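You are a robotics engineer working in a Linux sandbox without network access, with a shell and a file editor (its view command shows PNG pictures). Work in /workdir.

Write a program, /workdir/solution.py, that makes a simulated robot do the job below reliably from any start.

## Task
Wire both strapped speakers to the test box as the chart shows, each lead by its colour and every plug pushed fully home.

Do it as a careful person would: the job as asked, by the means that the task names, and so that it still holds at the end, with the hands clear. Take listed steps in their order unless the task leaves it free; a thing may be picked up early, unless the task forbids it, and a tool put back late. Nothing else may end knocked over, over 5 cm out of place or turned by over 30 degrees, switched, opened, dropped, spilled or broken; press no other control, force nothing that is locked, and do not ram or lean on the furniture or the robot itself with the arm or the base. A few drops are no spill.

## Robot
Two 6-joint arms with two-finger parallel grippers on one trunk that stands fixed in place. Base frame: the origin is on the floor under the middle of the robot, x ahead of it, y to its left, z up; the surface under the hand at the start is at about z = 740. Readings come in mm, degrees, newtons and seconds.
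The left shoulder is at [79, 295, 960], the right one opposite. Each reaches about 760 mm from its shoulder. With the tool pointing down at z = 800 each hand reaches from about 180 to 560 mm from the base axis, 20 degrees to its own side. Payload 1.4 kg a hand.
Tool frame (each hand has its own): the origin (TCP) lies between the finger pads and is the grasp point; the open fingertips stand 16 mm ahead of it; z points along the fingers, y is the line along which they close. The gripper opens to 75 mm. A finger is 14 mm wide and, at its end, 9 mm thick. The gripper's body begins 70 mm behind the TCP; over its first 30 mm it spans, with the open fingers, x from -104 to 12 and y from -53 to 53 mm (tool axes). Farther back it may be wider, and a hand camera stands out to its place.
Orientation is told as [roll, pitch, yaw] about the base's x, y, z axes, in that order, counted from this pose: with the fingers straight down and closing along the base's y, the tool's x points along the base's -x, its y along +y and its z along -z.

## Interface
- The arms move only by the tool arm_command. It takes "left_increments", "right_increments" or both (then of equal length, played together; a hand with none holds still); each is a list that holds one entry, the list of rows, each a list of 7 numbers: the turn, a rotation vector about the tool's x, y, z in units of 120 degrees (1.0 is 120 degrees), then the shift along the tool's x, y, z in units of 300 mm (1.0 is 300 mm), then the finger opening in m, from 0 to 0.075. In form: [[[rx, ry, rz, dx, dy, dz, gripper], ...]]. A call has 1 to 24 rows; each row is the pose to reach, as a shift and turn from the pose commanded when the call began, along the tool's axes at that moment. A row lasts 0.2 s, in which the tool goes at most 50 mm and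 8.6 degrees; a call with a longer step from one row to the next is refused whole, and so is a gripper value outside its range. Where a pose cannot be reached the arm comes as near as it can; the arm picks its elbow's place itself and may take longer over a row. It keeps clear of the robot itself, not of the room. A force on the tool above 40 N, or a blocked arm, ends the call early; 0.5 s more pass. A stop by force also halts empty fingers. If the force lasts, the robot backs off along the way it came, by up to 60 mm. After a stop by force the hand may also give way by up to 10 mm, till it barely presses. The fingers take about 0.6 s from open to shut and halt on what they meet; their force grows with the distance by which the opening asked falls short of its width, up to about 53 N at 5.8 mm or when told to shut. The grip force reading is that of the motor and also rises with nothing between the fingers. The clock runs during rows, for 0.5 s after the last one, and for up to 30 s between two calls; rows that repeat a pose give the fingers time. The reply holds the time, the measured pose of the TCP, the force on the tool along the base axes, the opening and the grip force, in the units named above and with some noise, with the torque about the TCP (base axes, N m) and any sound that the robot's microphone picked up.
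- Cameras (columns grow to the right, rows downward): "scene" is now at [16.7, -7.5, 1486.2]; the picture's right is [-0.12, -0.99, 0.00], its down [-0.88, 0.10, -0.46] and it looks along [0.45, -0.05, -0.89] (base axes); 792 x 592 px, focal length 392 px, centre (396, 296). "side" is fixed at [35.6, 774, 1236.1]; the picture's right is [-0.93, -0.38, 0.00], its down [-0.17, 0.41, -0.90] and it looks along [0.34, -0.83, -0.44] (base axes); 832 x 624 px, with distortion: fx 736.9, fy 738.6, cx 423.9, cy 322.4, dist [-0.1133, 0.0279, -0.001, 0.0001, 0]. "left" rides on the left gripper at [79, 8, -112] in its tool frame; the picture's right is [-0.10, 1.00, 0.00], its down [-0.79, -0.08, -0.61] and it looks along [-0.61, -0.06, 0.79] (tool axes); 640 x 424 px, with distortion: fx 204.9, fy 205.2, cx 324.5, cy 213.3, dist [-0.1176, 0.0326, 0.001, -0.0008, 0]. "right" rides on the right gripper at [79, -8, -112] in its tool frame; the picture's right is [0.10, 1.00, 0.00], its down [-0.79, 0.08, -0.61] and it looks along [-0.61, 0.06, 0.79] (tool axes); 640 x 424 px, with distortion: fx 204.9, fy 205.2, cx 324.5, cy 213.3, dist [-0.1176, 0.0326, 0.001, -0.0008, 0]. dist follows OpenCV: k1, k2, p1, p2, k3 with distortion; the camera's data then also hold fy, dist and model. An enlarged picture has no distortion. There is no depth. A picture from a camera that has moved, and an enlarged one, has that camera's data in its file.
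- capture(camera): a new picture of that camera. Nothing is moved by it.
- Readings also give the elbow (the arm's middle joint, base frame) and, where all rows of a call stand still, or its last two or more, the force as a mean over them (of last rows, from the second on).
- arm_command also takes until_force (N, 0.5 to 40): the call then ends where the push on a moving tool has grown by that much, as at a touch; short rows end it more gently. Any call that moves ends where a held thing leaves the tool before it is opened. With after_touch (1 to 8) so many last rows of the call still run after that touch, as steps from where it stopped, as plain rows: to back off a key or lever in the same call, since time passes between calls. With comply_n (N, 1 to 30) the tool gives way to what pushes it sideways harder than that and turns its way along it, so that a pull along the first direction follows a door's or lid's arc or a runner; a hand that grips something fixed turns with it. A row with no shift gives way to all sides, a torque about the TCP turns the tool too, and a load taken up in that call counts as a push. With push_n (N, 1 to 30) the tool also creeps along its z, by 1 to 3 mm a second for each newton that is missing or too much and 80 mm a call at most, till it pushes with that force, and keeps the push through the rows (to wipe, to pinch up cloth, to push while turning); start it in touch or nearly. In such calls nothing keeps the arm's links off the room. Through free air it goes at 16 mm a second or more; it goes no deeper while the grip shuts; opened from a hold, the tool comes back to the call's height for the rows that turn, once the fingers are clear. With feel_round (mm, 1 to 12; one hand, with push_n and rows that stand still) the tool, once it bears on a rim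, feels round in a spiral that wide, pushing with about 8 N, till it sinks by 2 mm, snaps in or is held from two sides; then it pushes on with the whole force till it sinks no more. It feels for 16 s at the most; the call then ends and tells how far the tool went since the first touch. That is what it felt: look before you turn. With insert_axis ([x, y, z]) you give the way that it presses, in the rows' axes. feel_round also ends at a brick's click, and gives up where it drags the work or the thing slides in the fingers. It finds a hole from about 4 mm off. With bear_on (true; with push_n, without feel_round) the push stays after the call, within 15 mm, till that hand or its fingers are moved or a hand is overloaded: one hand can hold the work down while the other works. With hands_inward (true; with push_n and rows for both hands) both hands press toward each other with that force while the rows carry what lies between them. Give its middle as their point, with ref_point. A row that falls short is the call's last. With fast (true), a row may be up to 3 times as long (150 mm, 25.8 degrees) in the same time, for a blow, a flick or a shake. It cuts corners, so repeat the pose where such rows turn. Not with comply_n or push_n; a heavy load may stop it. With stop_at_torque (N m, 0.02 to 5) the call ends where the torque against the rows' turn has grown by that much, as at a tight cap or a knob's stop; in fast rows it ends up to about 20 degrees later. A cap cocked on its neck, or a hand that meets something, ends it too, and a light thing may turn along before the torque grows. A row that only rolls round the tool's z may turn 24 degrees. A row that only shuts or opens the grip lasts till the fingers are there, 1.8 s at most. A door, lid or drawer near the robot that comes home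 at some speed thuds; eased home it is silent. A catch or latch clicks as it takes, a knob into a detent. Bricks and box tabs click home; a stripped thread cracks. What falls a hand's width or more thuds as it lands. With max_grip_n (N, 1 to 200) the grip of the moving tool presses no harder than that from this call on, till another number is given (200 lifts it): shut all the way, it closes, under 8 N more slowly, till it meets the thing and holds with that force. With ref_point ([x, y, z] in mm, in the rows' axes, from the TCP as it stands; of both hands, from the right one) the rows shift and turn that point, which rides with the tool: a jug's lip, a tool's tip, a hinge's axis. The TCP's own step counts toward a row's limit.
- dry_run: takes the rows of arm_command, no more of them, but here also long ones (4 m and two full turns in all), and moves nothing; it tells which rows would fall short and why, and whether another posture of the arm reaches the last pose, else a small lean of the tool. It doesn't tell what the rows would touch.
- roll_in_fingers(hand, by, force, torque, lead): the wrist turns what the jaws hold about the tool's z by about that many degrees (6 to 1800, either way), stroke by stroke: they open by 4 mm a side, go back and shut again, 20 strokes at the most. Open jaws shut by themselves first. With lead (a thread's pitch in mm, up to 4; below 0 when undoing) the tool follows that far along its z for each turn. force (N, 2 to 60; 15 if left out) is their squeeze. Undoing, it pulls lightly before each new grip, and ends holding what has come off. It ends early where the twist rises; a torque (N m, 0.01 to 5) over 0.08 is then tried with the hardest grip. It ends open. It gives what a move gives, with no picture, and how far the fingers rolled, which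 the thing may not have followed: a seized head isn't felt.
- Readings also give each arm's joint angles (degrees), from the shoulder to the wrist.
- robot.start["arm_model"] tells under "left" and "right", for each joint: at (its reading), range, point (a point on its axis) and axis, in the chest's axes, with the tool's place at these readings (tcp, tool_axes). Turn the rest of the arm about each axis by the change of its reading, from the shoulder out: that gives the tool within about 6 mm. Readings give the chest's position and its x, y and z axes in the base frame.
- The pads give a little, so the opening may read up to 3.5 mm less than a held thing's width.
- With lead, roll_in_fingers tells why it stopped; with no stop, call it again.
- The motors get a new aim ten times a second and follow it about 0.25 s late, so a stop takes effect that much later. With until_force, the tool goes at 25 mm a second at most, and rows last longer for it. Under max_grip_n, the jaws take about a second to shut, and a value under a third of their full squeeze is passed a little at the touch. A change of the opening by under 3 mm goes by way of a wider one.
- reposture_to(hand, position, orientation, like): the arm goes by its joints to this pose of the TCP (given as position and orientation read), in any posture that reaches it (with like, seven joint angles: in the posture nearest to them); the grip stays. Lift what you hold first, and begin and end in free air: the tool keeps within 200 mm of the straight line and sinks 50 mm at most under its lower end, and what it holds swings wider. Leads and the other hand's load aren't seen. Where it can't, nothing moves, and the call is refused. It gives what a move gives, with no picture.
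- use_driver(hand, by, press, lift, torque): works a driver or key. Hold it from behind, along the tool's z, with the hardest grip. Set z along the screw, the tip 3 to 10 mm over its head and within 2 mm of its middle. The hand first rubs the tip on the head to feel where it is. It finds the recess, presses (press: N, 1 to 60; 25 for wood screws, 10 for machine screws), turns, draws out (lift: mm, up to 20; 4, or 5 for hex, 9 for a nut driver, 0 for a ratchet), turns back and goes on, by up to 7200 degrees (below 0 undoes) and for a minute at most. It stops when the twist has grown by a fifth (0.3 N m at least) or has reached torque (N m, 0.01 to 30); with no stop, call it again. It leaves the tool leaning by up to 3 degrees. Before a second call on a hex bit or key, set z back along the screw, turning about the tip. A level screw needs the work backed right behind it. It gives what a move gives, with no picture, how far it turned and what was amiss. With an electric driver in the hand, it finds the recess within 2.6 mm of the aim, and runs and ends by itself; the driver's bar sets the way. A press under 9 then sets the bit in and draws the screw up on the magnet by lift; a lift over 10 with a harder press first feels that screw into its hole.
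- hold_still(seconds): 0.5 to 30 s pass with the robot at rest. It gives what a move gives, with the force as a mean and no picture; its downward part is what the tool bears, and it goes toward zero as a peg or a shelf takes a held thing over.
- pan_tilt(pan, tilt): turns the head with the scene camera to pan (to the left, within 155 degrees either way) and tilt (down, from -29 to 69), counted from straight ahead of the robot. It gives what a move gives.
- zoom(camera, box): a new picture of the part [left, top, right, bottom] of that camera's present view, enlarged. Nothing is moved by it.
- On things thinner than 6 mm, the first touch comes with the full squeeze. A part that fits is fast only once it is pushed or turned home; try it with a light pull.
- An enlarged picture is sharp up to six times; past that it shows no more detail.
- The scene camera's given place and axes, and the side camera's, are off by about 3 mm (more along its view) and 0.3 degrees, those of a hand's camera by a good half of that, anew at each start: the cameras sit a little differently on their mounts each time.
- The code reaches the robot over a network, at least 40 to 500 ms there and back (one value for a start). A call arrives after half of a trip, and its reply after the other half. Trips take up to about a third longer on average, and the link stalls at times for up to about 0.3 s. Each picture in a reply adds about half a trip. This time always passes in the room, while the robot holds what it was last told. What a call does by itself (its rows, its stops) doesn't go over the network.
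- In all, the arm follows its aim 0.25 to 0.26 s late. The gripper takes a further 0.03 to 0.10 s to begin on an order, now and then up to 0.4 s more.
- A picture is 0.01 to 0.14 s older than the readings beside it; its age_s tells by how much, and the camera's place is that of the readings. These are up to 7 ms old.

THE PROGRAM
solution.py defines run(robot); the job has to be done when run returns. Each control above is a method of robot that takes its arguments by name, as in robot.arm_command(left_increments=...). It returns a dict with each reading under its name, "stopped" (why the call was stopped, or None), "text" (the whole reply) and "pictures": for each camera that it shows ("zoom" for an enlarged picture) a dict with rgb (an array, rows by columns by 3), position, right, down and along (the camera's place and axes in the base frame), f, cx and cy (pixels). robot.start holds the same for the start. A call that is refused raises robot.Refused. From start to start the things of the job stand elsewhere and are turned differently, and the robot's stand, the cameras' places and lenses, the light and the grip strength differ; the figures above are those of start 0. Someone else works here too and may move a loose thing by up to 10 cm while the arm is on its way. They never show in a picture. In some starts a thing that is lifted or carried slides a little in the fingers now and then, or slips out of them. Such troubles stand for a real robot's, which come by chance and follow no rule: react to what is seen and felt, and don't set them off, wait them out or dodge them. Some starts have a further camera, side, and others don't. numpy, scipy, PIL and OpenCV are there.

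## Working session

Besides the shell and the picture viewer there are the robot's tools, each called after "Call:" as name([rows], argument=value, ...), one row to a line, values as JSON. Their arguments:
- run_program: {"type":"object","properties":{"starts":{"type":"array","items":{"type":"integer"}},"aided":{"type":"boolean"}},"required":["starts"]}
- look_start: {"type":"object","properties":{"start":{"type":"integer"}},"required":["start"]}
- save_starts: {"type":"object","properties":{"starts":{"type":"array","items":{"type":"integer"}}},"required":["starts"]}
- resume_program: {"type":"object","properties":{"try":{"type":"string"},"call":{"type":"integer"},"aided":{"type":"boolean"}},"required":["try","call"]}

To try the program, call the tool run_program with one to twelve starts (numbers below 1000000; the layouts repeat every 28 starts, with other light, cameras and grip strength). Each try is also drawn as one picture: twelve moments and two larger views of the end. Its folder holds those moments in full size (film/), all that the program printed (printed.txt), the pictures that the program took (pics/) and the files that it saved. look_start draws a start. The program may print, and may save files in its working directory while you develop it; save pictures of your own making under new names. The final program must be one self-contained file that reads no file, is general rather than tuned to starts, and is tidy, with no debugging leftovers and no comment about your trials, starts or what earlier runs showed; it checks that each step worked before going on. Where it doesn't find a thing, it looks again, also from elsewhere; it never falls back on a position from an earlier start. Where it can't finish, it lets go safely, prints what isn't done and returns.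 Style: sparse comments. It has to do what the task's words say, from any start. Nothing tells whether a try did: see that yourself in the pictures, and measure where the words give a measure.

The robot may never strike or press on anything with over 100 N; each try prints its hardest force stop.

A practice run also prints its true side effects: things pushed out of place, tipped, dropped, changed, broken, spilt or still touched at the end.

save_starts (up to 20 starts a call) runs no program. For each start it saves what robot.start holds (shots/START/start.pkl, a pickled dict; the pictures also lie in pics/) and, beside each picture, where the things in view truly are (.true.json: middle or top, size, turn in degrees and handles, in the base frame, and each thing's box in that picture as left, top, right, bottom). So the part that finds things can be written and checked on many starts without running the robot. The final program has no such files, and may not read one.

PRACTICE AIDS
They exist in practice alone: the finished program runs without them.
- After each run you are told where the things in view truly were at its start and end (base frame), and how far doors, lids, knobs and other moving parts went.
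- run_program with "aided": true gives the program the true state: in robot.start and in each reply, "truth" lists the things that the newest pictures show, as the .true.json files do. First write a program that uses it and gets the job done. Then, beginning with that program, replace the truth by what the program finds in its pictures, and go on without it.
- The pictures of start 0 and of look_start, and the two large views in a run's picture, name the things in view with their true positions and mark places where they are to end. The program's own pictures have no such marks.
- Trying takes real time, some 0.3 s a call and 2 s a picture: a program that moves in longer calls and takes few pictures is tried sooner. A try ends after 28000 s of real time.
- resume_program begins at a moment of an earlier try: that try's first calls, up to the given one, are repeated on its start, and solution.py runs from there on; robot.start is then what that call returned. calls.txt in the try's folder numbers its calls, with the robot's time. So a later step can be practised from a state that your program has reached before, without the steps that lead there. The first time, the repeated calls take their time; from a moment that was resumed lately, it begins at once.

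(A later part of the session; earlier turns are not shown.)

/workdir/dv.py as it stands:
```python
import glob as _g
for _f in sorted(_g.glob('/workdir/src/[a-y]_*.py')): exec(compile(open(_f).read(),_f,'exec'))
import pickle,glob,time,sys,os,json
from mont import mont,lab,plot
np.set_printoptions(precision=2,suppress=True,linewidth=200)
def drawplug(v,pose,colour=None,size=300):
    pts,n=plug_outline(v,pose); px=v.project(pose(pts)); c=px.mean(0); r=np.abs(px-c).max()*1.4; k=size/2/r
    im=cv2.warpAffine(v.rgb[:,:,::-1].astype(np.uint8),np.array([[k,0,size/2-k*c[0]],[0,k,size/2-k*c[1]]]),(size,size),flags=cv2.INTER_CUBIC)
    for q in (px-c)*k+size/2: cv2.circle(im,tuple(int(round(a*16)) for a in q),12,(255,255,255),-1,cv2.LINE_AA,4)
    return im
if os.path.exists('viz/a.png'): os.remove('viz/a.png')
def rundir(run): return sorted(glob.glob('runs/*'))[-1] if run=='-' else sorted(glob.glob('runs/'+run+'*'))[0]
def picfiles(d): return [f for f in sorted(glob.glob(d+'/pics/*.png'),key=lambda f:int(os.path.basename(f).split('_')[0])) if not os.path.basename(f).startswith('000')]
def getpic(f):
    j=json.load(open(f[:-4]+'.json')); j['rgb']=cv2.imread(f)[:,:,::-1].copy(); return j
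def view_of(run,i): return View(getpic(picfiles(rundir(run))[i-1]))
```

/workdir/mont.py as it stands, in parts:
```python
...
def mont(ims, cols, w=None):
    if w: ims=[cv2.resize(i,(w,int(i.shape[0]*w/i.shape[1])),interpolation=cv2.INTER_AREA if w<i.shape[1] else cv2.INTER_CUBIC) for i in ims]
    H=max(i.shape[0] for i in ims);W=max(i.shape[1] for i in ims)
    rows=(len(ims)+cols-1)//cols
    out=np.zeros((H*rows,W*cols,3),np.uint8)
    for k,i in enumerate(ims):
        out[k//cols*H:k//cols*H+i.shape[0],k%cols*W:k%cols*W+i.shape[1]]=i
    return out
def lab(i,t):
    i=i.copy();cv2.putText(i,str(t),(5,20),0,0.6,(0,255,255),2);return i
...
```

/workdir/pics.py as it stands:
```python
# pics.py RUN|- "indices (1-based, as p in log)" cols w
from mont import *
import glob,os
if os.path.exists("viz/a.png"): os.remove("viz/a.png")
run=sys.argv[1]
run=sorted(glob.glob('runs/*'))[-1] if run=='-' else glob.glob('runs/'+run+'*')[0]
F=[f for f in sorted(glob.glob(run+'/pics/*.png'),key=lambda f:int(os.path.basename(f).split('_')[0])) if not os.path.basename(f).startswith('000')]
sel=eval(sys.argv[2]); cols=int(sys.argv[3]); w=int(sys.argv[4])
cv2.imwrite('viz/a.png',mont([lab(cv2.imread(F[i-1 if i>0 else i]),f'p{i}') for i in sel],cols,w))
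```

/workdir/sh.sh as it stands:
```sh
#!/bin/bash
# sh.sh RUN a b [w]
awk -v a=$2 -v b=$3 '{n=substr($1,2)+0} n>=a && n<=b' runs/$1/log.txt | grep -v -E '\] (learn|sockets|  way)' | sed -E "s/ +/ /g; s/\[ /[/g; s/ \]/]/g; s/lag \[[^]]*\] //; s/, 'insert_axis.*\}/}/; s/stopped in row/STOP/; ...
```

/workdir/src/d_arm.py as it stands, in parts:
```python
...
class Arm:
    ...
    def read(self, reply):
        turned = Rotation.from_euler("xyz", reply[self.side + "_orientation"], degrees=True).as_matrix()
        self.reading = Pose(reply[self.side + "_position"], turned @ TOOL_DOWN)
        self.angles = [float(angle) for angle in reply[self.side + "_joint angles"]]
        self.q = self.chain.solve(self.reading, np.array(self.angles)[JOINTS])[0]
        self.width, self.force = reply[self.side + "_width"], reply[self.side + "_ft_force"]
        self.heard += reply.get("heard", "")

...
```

View /workdir/viz/a.png

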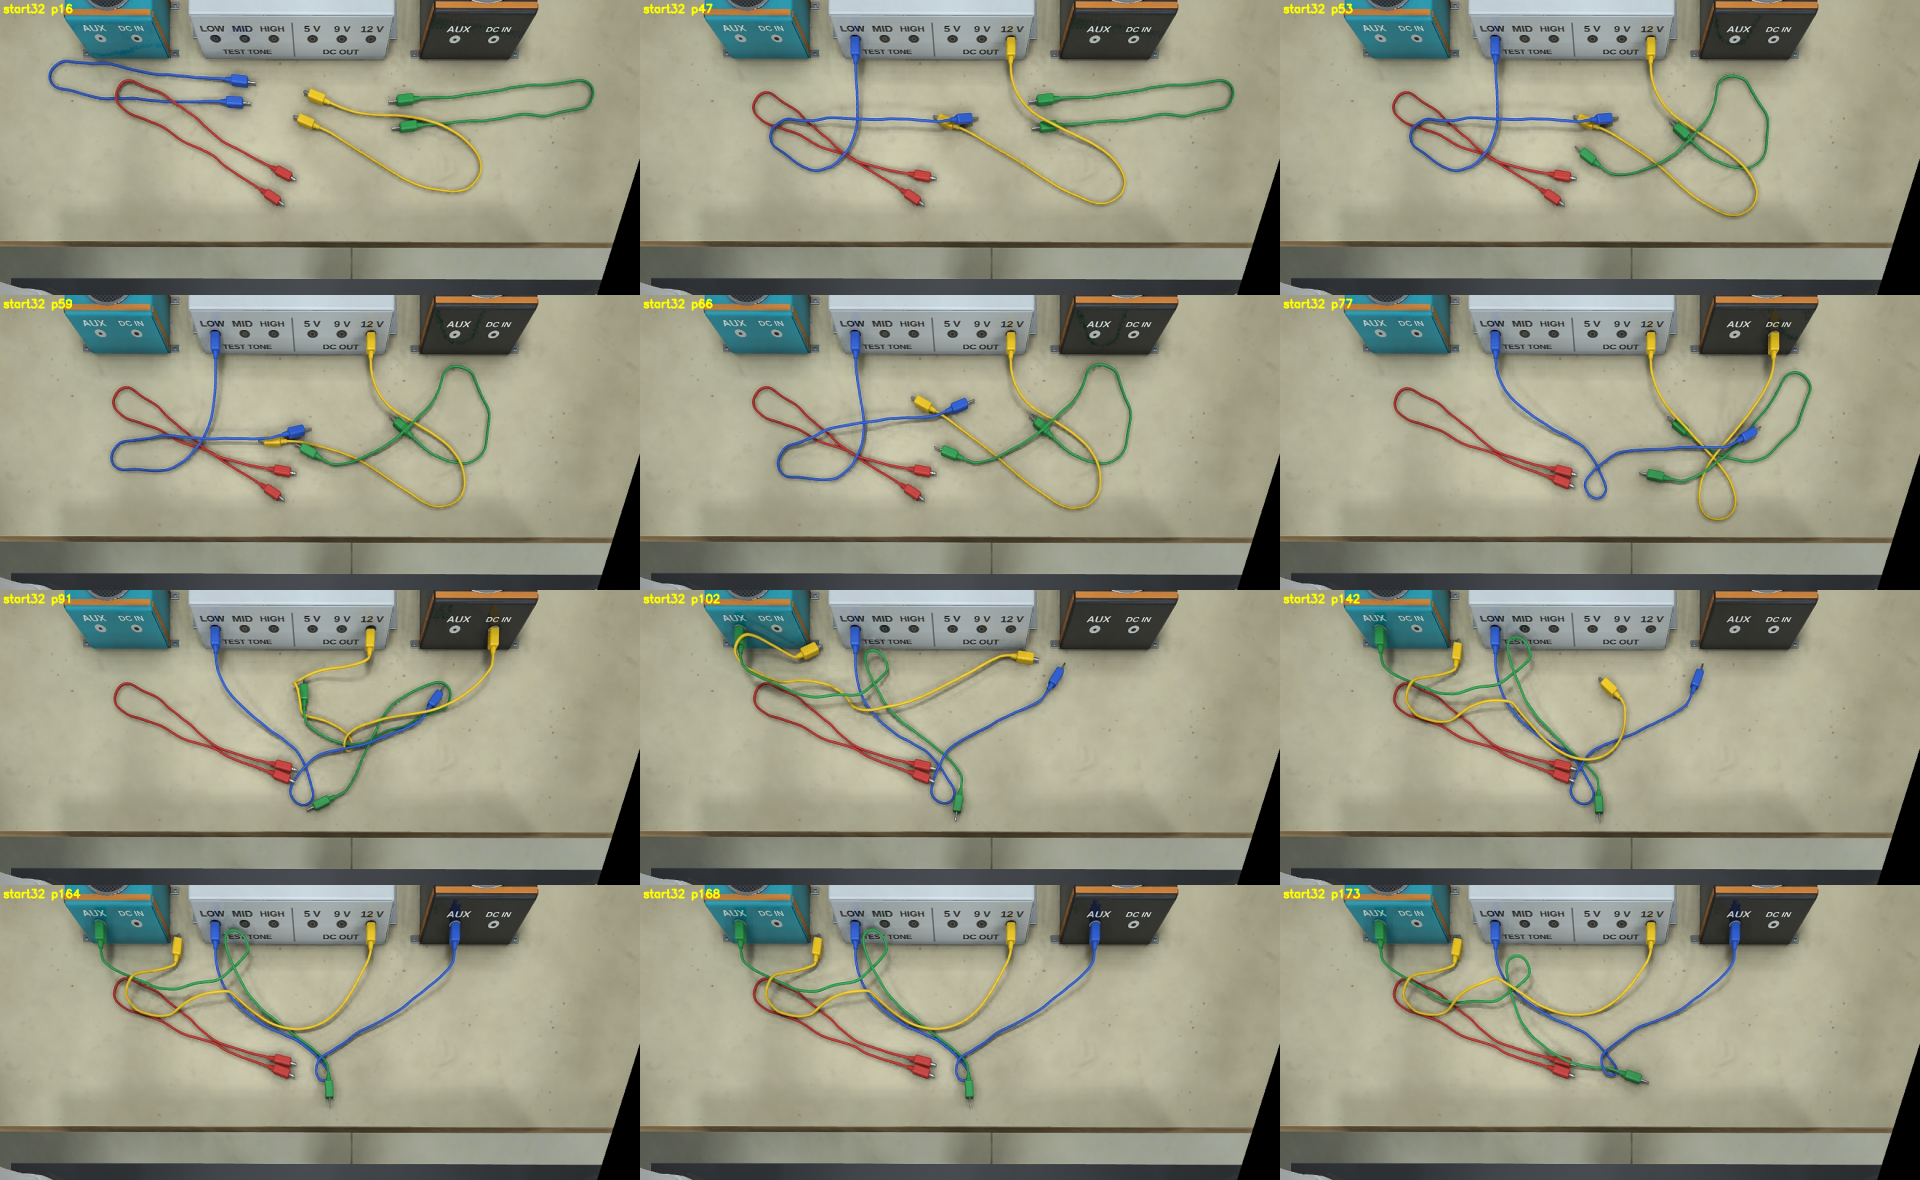

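```bash
cd /workdir; ./sh.sh 019_start32 777 793; ./sh.sh 019_start32 965 976;  ./sh.sh 019_start47 495 505; echo; ./sh.sh 019_start54 351 372; python pics.py 019_start32 "[165,166,205,206,209,210]" 3 500
```

```text
[777 p164] PLAN red [351.2 60.8 747.] ypr[-104.9 0. 0.] left Grip(tilt=46, roll=0, swing=0, opening=13, aside=0, ahead=-106, rise=0.0) None [460.1 40. 747.] ypr[-60. -0. 
[778 p164] mv l [380.2 169.7 858.7] ypr[-105. 45.7 -0.] F [3.4, 0.5, 2.2] w 12.9 
[779 p165] cord [0. -2.5 0.] ypr[-20. -0. 0.] 0.64
[780 p165] mv l [375.8 171.2 793.5] ypr[-111.6 45.3 -9.5] F [-6.8, 0.7, 1.1] w 12.9 
[781 p165] mv l [377.8 172.8 797.5] ypr[-111.4 45.2 -9.7] F [-2.6, 0.0, -2.6] w 12.9 
[782 p165] mv l [378.7 171.9 798.8] ypr[-111.5 45.2 -9.6] F [4.6, 1.0, -3.2] w 12.9 
[783 p166] cord [0. -1. 0.] ypr[0. -0. 0.] 0.72
[784 p166] mv l [378. 173.4 772.5] ypr[-112.1 45.1 -8.5] F [-1.2, 0.1, 1.7] w 12.9 
[785 p166] mv l [377.8 174.1 771.] ypr[-111.6 45.1 -9.1] F [-5.3, -0.6, 0.1] w 12.9 
[786 p166] mv l [377. 173.5 772.] ypr[-111.5 45.2 -9.4] F [-3.5, -0.8, -0.2] w 12.9 
[787 p166] mv l [381.4 172.1 762.9] ypr[-112.2 45.1 -8.5] F [2.4, 0.7, 2.1] w 12.8 
[788 p166] mv l [381.3 172.2 761.9] ypr[-111.9 45.5 -8.4] F [4.4, 1.3, 5.5] w 12.8 
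[789 p166] mv l [380.9 171.4 761.6] ypr[-112. 45.5 -8.3] F [5.9, 1.6, 8.2] w 12.8 
[790 p166] mv l [380.5 171.8 761.1] ypr[-112.3 45.8 -8.] F [1.2, 0.8, 10.1] w 12.8 
[791 p166] mv l [381. 171.7 762.8] ypr[-112.1 46. -8.] F [-1.9, 0.7, 1.6] w 12.8 relax 
[792 p166] mv l [381.5 171.8 762.7] ypr[-112.2 46. -7.8] F [0.2, -0.1, 0.6] w 0.0 
[792 p166] TROUBLE the fingers shut to 0.0 mm, not on the red cord
[793 p166] mv l [381.6 172.1 763.] ypr[-112.2 46. -7.8] F [-0.7, -0.1, 0.0] w 0.0 relax 
[965 p205] mv l [378.3 140. 796.9] ypr[-111.2 46.1 0.7] F [-3.8, 0.6, 0.4] w 12.6 
[966 p205] mv l [382.1 140.3 798.3] ypr[-110.8 45.9 0.5] F [-4.3, 0.0, 1.2] w 12.6 
[967 p206] cord [-0. -1. 0.] ypr[0. -0. 0.] 0.9
[968 p206] mv l [375.2 141.8 773.3] ypr[-110.4 46. -0.] F [1.3, 0.3, 2.2] w 12.6 
[969 p206] mv l [373. 142.4 770.8] ypr[-109.8 46.1 -1.] F [-3.6, -0.6, 1.7] w 12.6 
[970 p206] mv l [380.5 141.3 772.4] ypr[-111.2 45.7 0.7] F [2.4, -1.1, -0.5] w 12.6 
[971 p206] mv l [376.1 141.6 761.7] ypr[-110.4 45.9 -0.3] F [-0.4, 0.1, 3.7] w 12.6 
[972 p206] mv l [376.3 141.4 761.3] ypr[-110.2 46.4 -0.1] F [-0.2, 0.4, 5.9] w 12.7 
[973 p206] mv l [376.1 140.8 760.6] ypr[-110.2 46.4 -0.2] F [-2.1, 2.1, 7.6] w 12.7 
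[974 p206] mv l [376.2 140.7 759.4] ypr[-109.9 46.4 -0.5] F [-6.3, 3.2, 12.4] w 12.5 
[975 p206] mv l [375.2 140.9 761.9] ypr[-109. 46.9 -1.1] F [-0.2, 0.8, 0.0] w 12.7 relax 
[976 p206] mv l [375.6 140.7 762.] ypr[-109.1 47. -1.] F [-0.7, 0.7, 2.1] w 0.0 
[976 p206] TROUBLE the fingers shut to 0.0 mm, not on the red cord
[495 p118] PLAN blue [169.4 96.9 747.] ypr[179.1 -0. 0.] left Grip(tilt=0, roll=0, swing=180, opening=13, aside=0, ahead=-106, rise=0.0) None [272.7 200. 747.] ypr[90. -0
[496 p118] mv l [274.4 100.2 857.5] ypr[7.1 -0.3 -0.3] F [-0.2, -0.1, 3.1] w 12.5 
[497 p119] cord [-0. 1.5 0.] ypr[0. -0. 0.] 0.89
[498 p119] mv l [274.5 98.4 797.8] ypr[6.9 -0.3 -0.1] F [0.6, 0.6, 2.5] w 12.5 
[499 p120] cord [0. -1. 0.] ypr[0. -0. 0.] 0.97
[500 p120] mv l [275.2 100. 771.5] ypr[7.4 -0.2 0.4] F [-0.4, 0.3, 4.2] w 12.5 
[501 p120] mv l [273.9 99.3 763.3] ypr[7. -0.1 0.1] F [-0.6, 1.0, 7.1] w 12.5 
[502 p120] mv l [274.2 100.2 763.1] ypr[6.9 -0.1 -0.1] F [-0.7, 0.2, 10.8] w 12.6 
[503 p120] mv l [274.1 100.3 764.3] ypr[6.9 -0.1 -0.1] F [1.1, -0.6, 0.8] w 12.5 relax 
[504 p120] mv l [273.7 100.7 764.2] ypr[6.7 -0.1 0.2] F [-0.3, 1.5, 1.9] w 0.7 
[504 p120] TROUBLE the fingers shut to 0.7 mm, not on the blue cord
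[505 p120] mv l [273.5 101. 764.4] ypr[6.7 -0.2 0.3] F [-0.4, 0.2, 0.7] w 0.2 relax 

[351 p89] PLAN green [338.8 -116.3 747.] ypr[92.5 -0. -0.] right Grip(tilt=46, roll=0, swing=0, opening=20, aside=0, ahead=-76, rise=0.0) None [429.7 -20. 747.] ypr[15. -
[352 p89] mv r [339.9 -201. 857.6] ypr[88.1 45.9 0.6] F [0.1, -1.5, 3.6] w 19.4 
[353 p90] cord [0. -1.5 0.] ypr[0. -0. 0.] 0.65
[354 p90] mv r [340.4 -201. 795.8] ypr[88.5 45.8 0.1] F [0.1, -0.3, 2.8] w 19.4 
[355 p90] mv r [340.4 -201.2 796.2] ypr[87.9 45.9 0.6] F [0.9, -0.9, -3.2] w 19.4 
[356 p90] mv r [340.5 -200. 796.9] ypr[88.4 46.3 0.3] F [1.0, 0.2, -2.6] w 19.4 
[357 p91] cord [0. -0.5 0.] ypr[5. -0. 0.] 0.68
[358 p91] mv r [345.8 -201.2 774.] ypr[93.5 46. -0.4] F [-3.9, 1.6, 2.0] w 19.4 
[359 p91] mv r [342.6 -200.5 771.6] ypr[94. 46.1 -0.] F [-1.0, 1.0, 2.2] w 19.4 
[360 p91] mv r [338.8 -200.5 759.9] ypr[92.7 46. 1.] F [-0.4, -1.8, 4.9] w 19.4 
[361 p91] mv r [339.7 -201.6 759.6] ypr[92.3 46. 1.3] F [-2.6, -1.7, 5.8] w 19.5 
[362 p91] mv r [339.4 -200.1 759.5] ypr[92.6 46. 1.2] F [-3.3, -3.7, 11.5] w 19.5 
[363 p91] mv r [339.1 -201.1 760.1] ypr[92.2 46.1 1.5] F [0.8, 0.4, 2.2] w 19.8 relax 
[364 p91] mv r [339.3 -200.7 760.1] ypr[92.3 46.1 1.4] F [0.2, -0.3, 1.4] w 2.5 
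[365 p91] mv r [339.7 -200.2 822.3] ypr[92.4 46.1 1.4] F [1.0, 0.7, -3.7] w 3.4 
[366 p91] mv r [346.8 -42.6 773.8] ypr[15.9 45.6 -0.1] F [0.7, -0.4, 5.1] w 3.3 
[367 p91] mv r [347.1 -42.7 760.2] ypr[15. 45.7 -0.2] F [-1.9, -4.7, 4.3] w 3.3 
[368 p91] mv r [348.8 -39.9 759.4] ypr[14.7 46.5 0.4] F [-2.5, -3.1, 6.7] w 3.3 
[369 p91] mv r [349.1 -40.4 759.3] ypr[15. 46.5 0.2] F [-1.2, -1.9, 6.9] w 3.3 
[370 p91] mv r [349.7 -41. 759.4] ypr[15. 46.5 0.1] F [-2.1, -1.8, 5.2] w 16.4 
[371 p91] mv r [349.1 -42. 839.9] ypr[15. 46. 0.2] F [0.1, 0.4, -3.8] w 16.4 
[372 p91] mv r [260.2 -447.8 1019.2] ypr[-0.1 -0.2 0.4] F [-4.5, 4.2, -3.8] w 16.4 
```

View /workdir/viz/a.png

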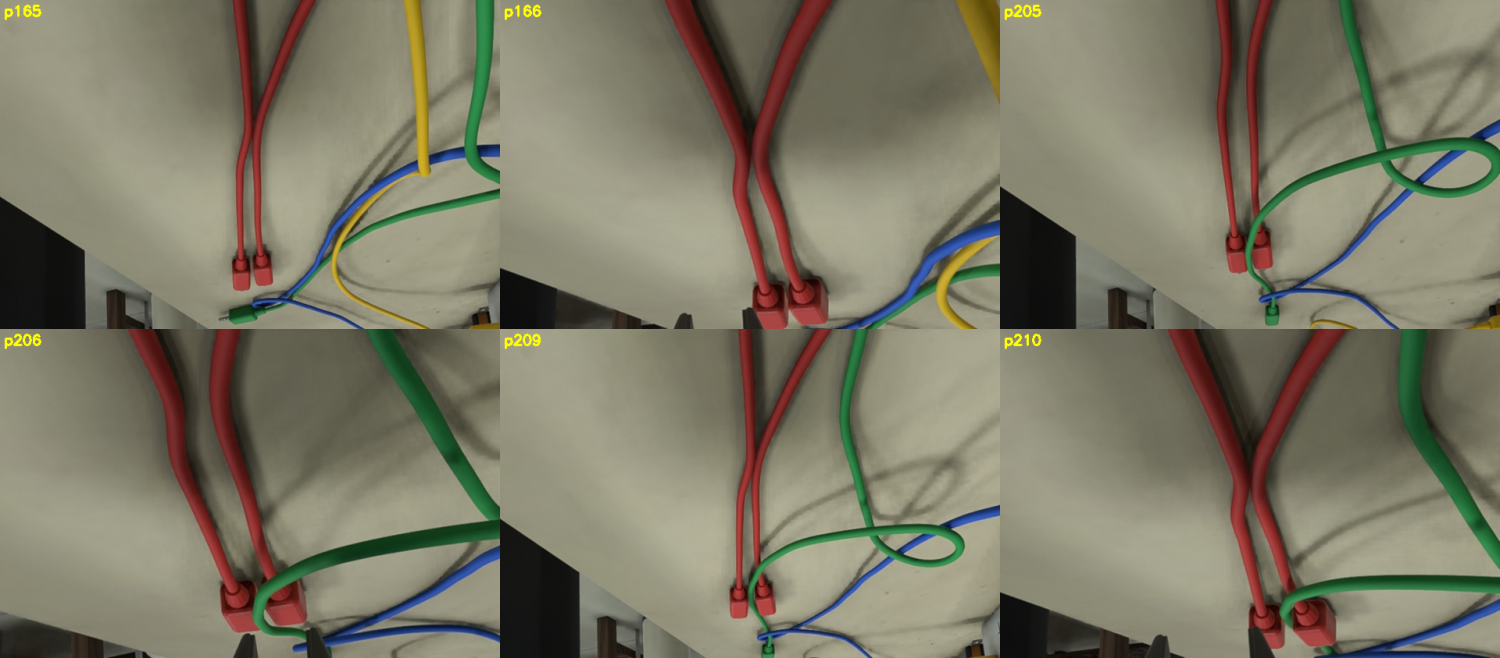

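```bash
cd /workdir; ./sh.sh 019_start47 693 738 150 | grep -v 'plug \[' | tail -42; echo; ./sh.sh 019_start32 545 567 150
```

```text
[704 p150] mv r [262.6 241.6 765.6] ypr[80.8 46.6 0.1] F [5.0, 7.2, -3.6] w 33.4 
[705 p151] plug low [-5.01 0.83 1.09] [-5.9 0.9 2.1] ypr[0.7 -7.5 -0.1] 0.73
[706 p151] mv r [260.6 234.9 765.7] ypr[81.6 46.2 0.] F [2.6, 7.7, -3.3] w 33.4 
[707 p152] plug low [1.77 -1.01 1.62] [0.5 -1.3 2.1] ypr[-0.3 -7.3 0.1] 0.75
[708 p152] mv r [258.6 234.6 765.2] ypr[81.2 46.1 1.1] F [1.5, 4.1, -0.1] w 12.7 
[709 p152] mv r [258.6 229.8 815.8] ypr[81. 44.7 1.] F [-0.9, -2.7, -3.8] w 12.7 
[710 p152] mv r [403.1 -350.7 795.9] ypr[0. 45.9 0.3] F [0.8, 1.4, 3.8] w 12.6 
[712 p153] mv r [405.5 -350.5 782.9] ypr[-0.5 44.8 0.5] F [-4.6, 0.3, 3.1] w 12.6 
[714 p155] disc (array([0. , 2.37, -0.35]), np.float64(8.211032715656506))
[715 p155] mv r [424.1 -348.8 795.] ypr[-0.2 45.5 0.5] F [0.1, -0.3, -4.0] w 12.6 
[716 p155] mv r [431.5 -349.9 794.4] ypr[0.1 45.9 -0.] F [-4.9, -0.3, 1.4] w 12.6 
[718 p157] held [1.8 -0.4 0.1] ypr[0.3 -0. 0.1] 0.22
[718 p157] SLID [1.8 3.1 1.5] ypr[0.7 -7.1 0.5] 0.63
[719 p157] mv r [434.8 -351.6 791.1] ypr[-0.3 52.5 -0.3] F [0.7, 0.9, 3.7] w 12.6 
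[720 p157] mv r [439.3 -351.3 791.9] ypr[-0.2 52.6 -0.5] F [-2.1, 0.1, 1.3] w 12.6 
[721 p157] mv r [441. -352.9 792.9] ypr[-0.3 53. -0.5] F [-3.6, 1.2, 2.6] w 12.6 
[722 p157] mv r [442.6 -352.2 792.2] ypr[-0.3 52.8 -0.5] F [-3.8, 1.2, 3.8] w 12.6 
[722 p157] tip [-1.74 0.41 -1.58]
[723 p157] mv r [446.8 -352.3 793.8] ypr[-0.2 53.2 -0.6] F [-3.1, -0.3, 1.7] w 12.6 
[723 p157] tip [2.46 0.37 0.29]
[724 p157] mv r [448.8 -352.8 794.2] ypr[-0.1 53.2 -0.5] F [-3.9, 0.5, 2.3] w 12.6 
[724 p157] tip [4.46 -0.04 0.69]
[725 p157] mv r [450.6 -352.4 794.9] ypr[0. 53.2 -0.8] F [-7.3, 0.2, 1.8] w 12.6 
[725 p157] push 2.5 [6.27 0.26 1.47] 
[726 p157] mv r [451.3 -352.5 795.9] ypr[0.1 53.3 -0.8] F [-9.0, -0.2, 1.6] w 12.6 
[726 p157] push 5 [7. 0.17 2.54] 
[727 p157] mv r [451.8 -352.3 795.9] ypr[0. 53.3 -0.8] F [-10.8, 0.2, 4.6] w 12.6 
[727 p157] push 7.5 [7.5 0.35 2.54] 
[728 p157] mv r [452.3 -352.2 795.9] ypr[0. 53. -0.8] F [-17.3, 0.0, 4.3] w 12.6 {'push_n': 8} 
[728 p157] push 8 [7.94 0.45 2.23] 
[729 p157] mv r [453.1 -352.2 796.5] ypr[-0.1 52.9 -0.7] F [-20.4, -0.7, 3.4] w 12.6 {'push_n': 11} 
[729 p157] push 11 [8.73 0.44 2.76] 
[730 p157] mv r [454. -352.2 797.1] ypr[-0.3 52.8 -0.5] F [-26.6, 0.9, 6.1] w 12.6 {'push_n': 14} 
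[730 p157] push 14 [9.71 0.42 3.3] 
[731 p157] mv r [454.3 -352.2 797.4] ypr[-0.4 52.7 -0.5] F [-27.0, 0.1, 5.3] w 12.6 {'push_n': 16} 
[731 p157] push 16 [9.99 0.41 3.53] 
[732 p157] mv r [450. -352.4 794.4] ypr[-0.8 52.1 -0.2] F [3.2, -0.8, 0.8] w 12.6 relax 
[733 p157] mv r [449.6 -352.5 794.4] ypr[-0.8 52. -0.2] F [1.6, -1.3, -1.6] w 26.6 
[734 p157] mv r [409.8 -352. 865.3] ypr[-1. 52.1 -0.1] F [4.4, -1.6, -5.0] w 26.6 
[735 p157] mv r [258.9 -450.5 1019.4] ypr[-0.1 -0. 0.2] F [-4.6, 3.4, -3.6] w 26.6 
[737 p159] SURVEY seated [0, 1, 2, 4, 5, 7, 9] home [0, 1, 2, 4, 5, 7, 9] b(461,-337|12)
[738 p159] PLAN blue [461.2 -337. 747.] ypr[11.9 -0. 0.] right Grip(tilt=46, roll=0, swing=0, opening=34, aside=0, ahead=-9, rise=0) 8 None

[545 p116] held [0.9 -0.3 -2.4] ypr[-0.4 0.4 -0.2] 0.29
[545 p116] SLID [1.9 -0.2 3.3] ypr[-0.2 -7.6 -0.4] 0.54
[546 p116] mv l [492.9 -75.2 790.4] ypr[-0.8 53.1 1.1] F [5.2, -7.3, -1.3] w 12.5 
[547 p116] mv l [498.7 -77.8 794.7] ypr[-0.2 53.9 0.4] F [-5.3, 4.4, 1.6] w 12.5 
[548 p116] mv l [496.8 -78.7 792.6] ypr[-0.6 53.6 0.7] F [-5.1, 5.7, 1.4] w 12.5 
[549 p116] mv l [497.9 -77.9 792.5] ypr[-0.5 53.7 0.7] F [0.1, -0.6, 1.3] w 12.5 
[550 p116] mv l [499.8 -78.8 793.8] ypr[-0.2 53.8 0.4] F [-5.9, 6.1, 0.9] w 12.5 
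[550 p116] tip [-0.61 -0.9 1.42]
[551 p116] mv l [502.4 -77.7 792.9] ypr[-0.4 53.4 0.4] F [-4.8, 4.6, 2.1] w 12.5 
[551 p116] tip [1.91 0.05 0.19]
[552 p116] mv l [503.9 -77.7 792.3] ypr[-1.2 53.3 1.2] F [-9.1, 9.9, 2.5] w 12.5 
[552 p116] tip [3.39 -0.02 -0.52]
[553 p116] mv l [512.1 -75.8 796.6] ypr[1.2 55. -0.1] F [-1.1, 0.9, -0.7] w 12.5 
[553 p116] push 2.5 [11.73 2.85 5.15] 
[554 p116] mv l [513.2 -74.6 796.7] ypr[0.1 54.8 0.6] F [-9.5, 5.6, -0.1] w 12.5 
[554 p116] push 5 [12.8 3.72 5.1] 
[555 p116] mv l [514.6 -74. 797.8] ypr[-0.3 53.7 0.6] F [-6.4, -3.3, -1.8] w 12.5 
[555 p116] push 7.5 [14.15 3.97 5.34] 
[556 p116] mv l [515.9 -73.4 797.8] ypr[-3.7 51.3 3.7] F [-17.8, 9.5, 2.4] w 12.5 {'push_n': 8} 
[556 p116] push 8 [15.21 4.01 3.5] 
[557 p116] mv l [517.6 -72.9 798.4] ypr[-5.4 49.9 5.4] F [-22.3, 8.3, 4.4] w 12.5 {'push_n': 11} 
[557 p116] push 11 [16.79 4.4 3.15] 
[558 p116] mv l [519.4 -72.8 797.9] ypr[-6.6 49. 6.7] F [-26.1, 9.4, 6.4] w 12.5 {'push_n': 14} 
[558 p116] push 14 [18.43 4.51 1.9] 
[559 p116] mv l [510.7 -67.8 790.1] ypr[-9.1 45.1 8.7] F [1.3, -2.2, -0.3] w 12.5 STOP 15 (left hand): the force on the tool passed its limit at 40 N 
[559 p116] push 16 [9.17 8.84 -8.64] 
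[560 p116] mv l [510.9 -67.9 790.2] ypr[-9.1 45.2 8.9] F [3.7, -5.5, -1.4] w 12.5 relax 
[561 p116] mv l [510.6 -68.1 789.9] ypr[-9.1 45.2 8.9] F [-0.2, -0.7, -0.8] w 25.8 
[562 p116] mv l [472. -68.5 855.9] ypr[-9.4 45. 8.8] F [3.9, -5.2, -1.4] w 25.8 
[563 p116] mv l [261.7 450.3 1019.8] ypr[0.1 -0. -0.1] F [-5.4, -5.2, -5.8] w 25.8 
[565 p118] SURVEY seated [0, 2] home [0, 2] r(351,61|-105) r(334,63|-111) y(520,-73|-12) g(288,2|-178) b(493,-158|-20)
[567 p118] PLAN yellow [519.6 -72.9 747.] ypr[-11.8 -0. 0.] right Grip(tilt=46, roll=0, swing=0, opening=34, aside=0, ahead=-9, rise=0) 7 None
```

```bash
cd /workdir; python - <<'E'
exec(open('dv.py').read())
ims=[]
for run,ps in (('019_start47',[151,157,159]),('019_start32',[85,100,116,128,132,138]),('019_start54',[77,135,139])):
    F=picfiles(rundir(run)); ims+=[lab(cv2.imread(F[p-1]),run[4:]+' p%d'%p) for p in ps]
cv2.imwrite('viz/a.png',mont(ims,4,450))
E
```

```text
(no output)
```

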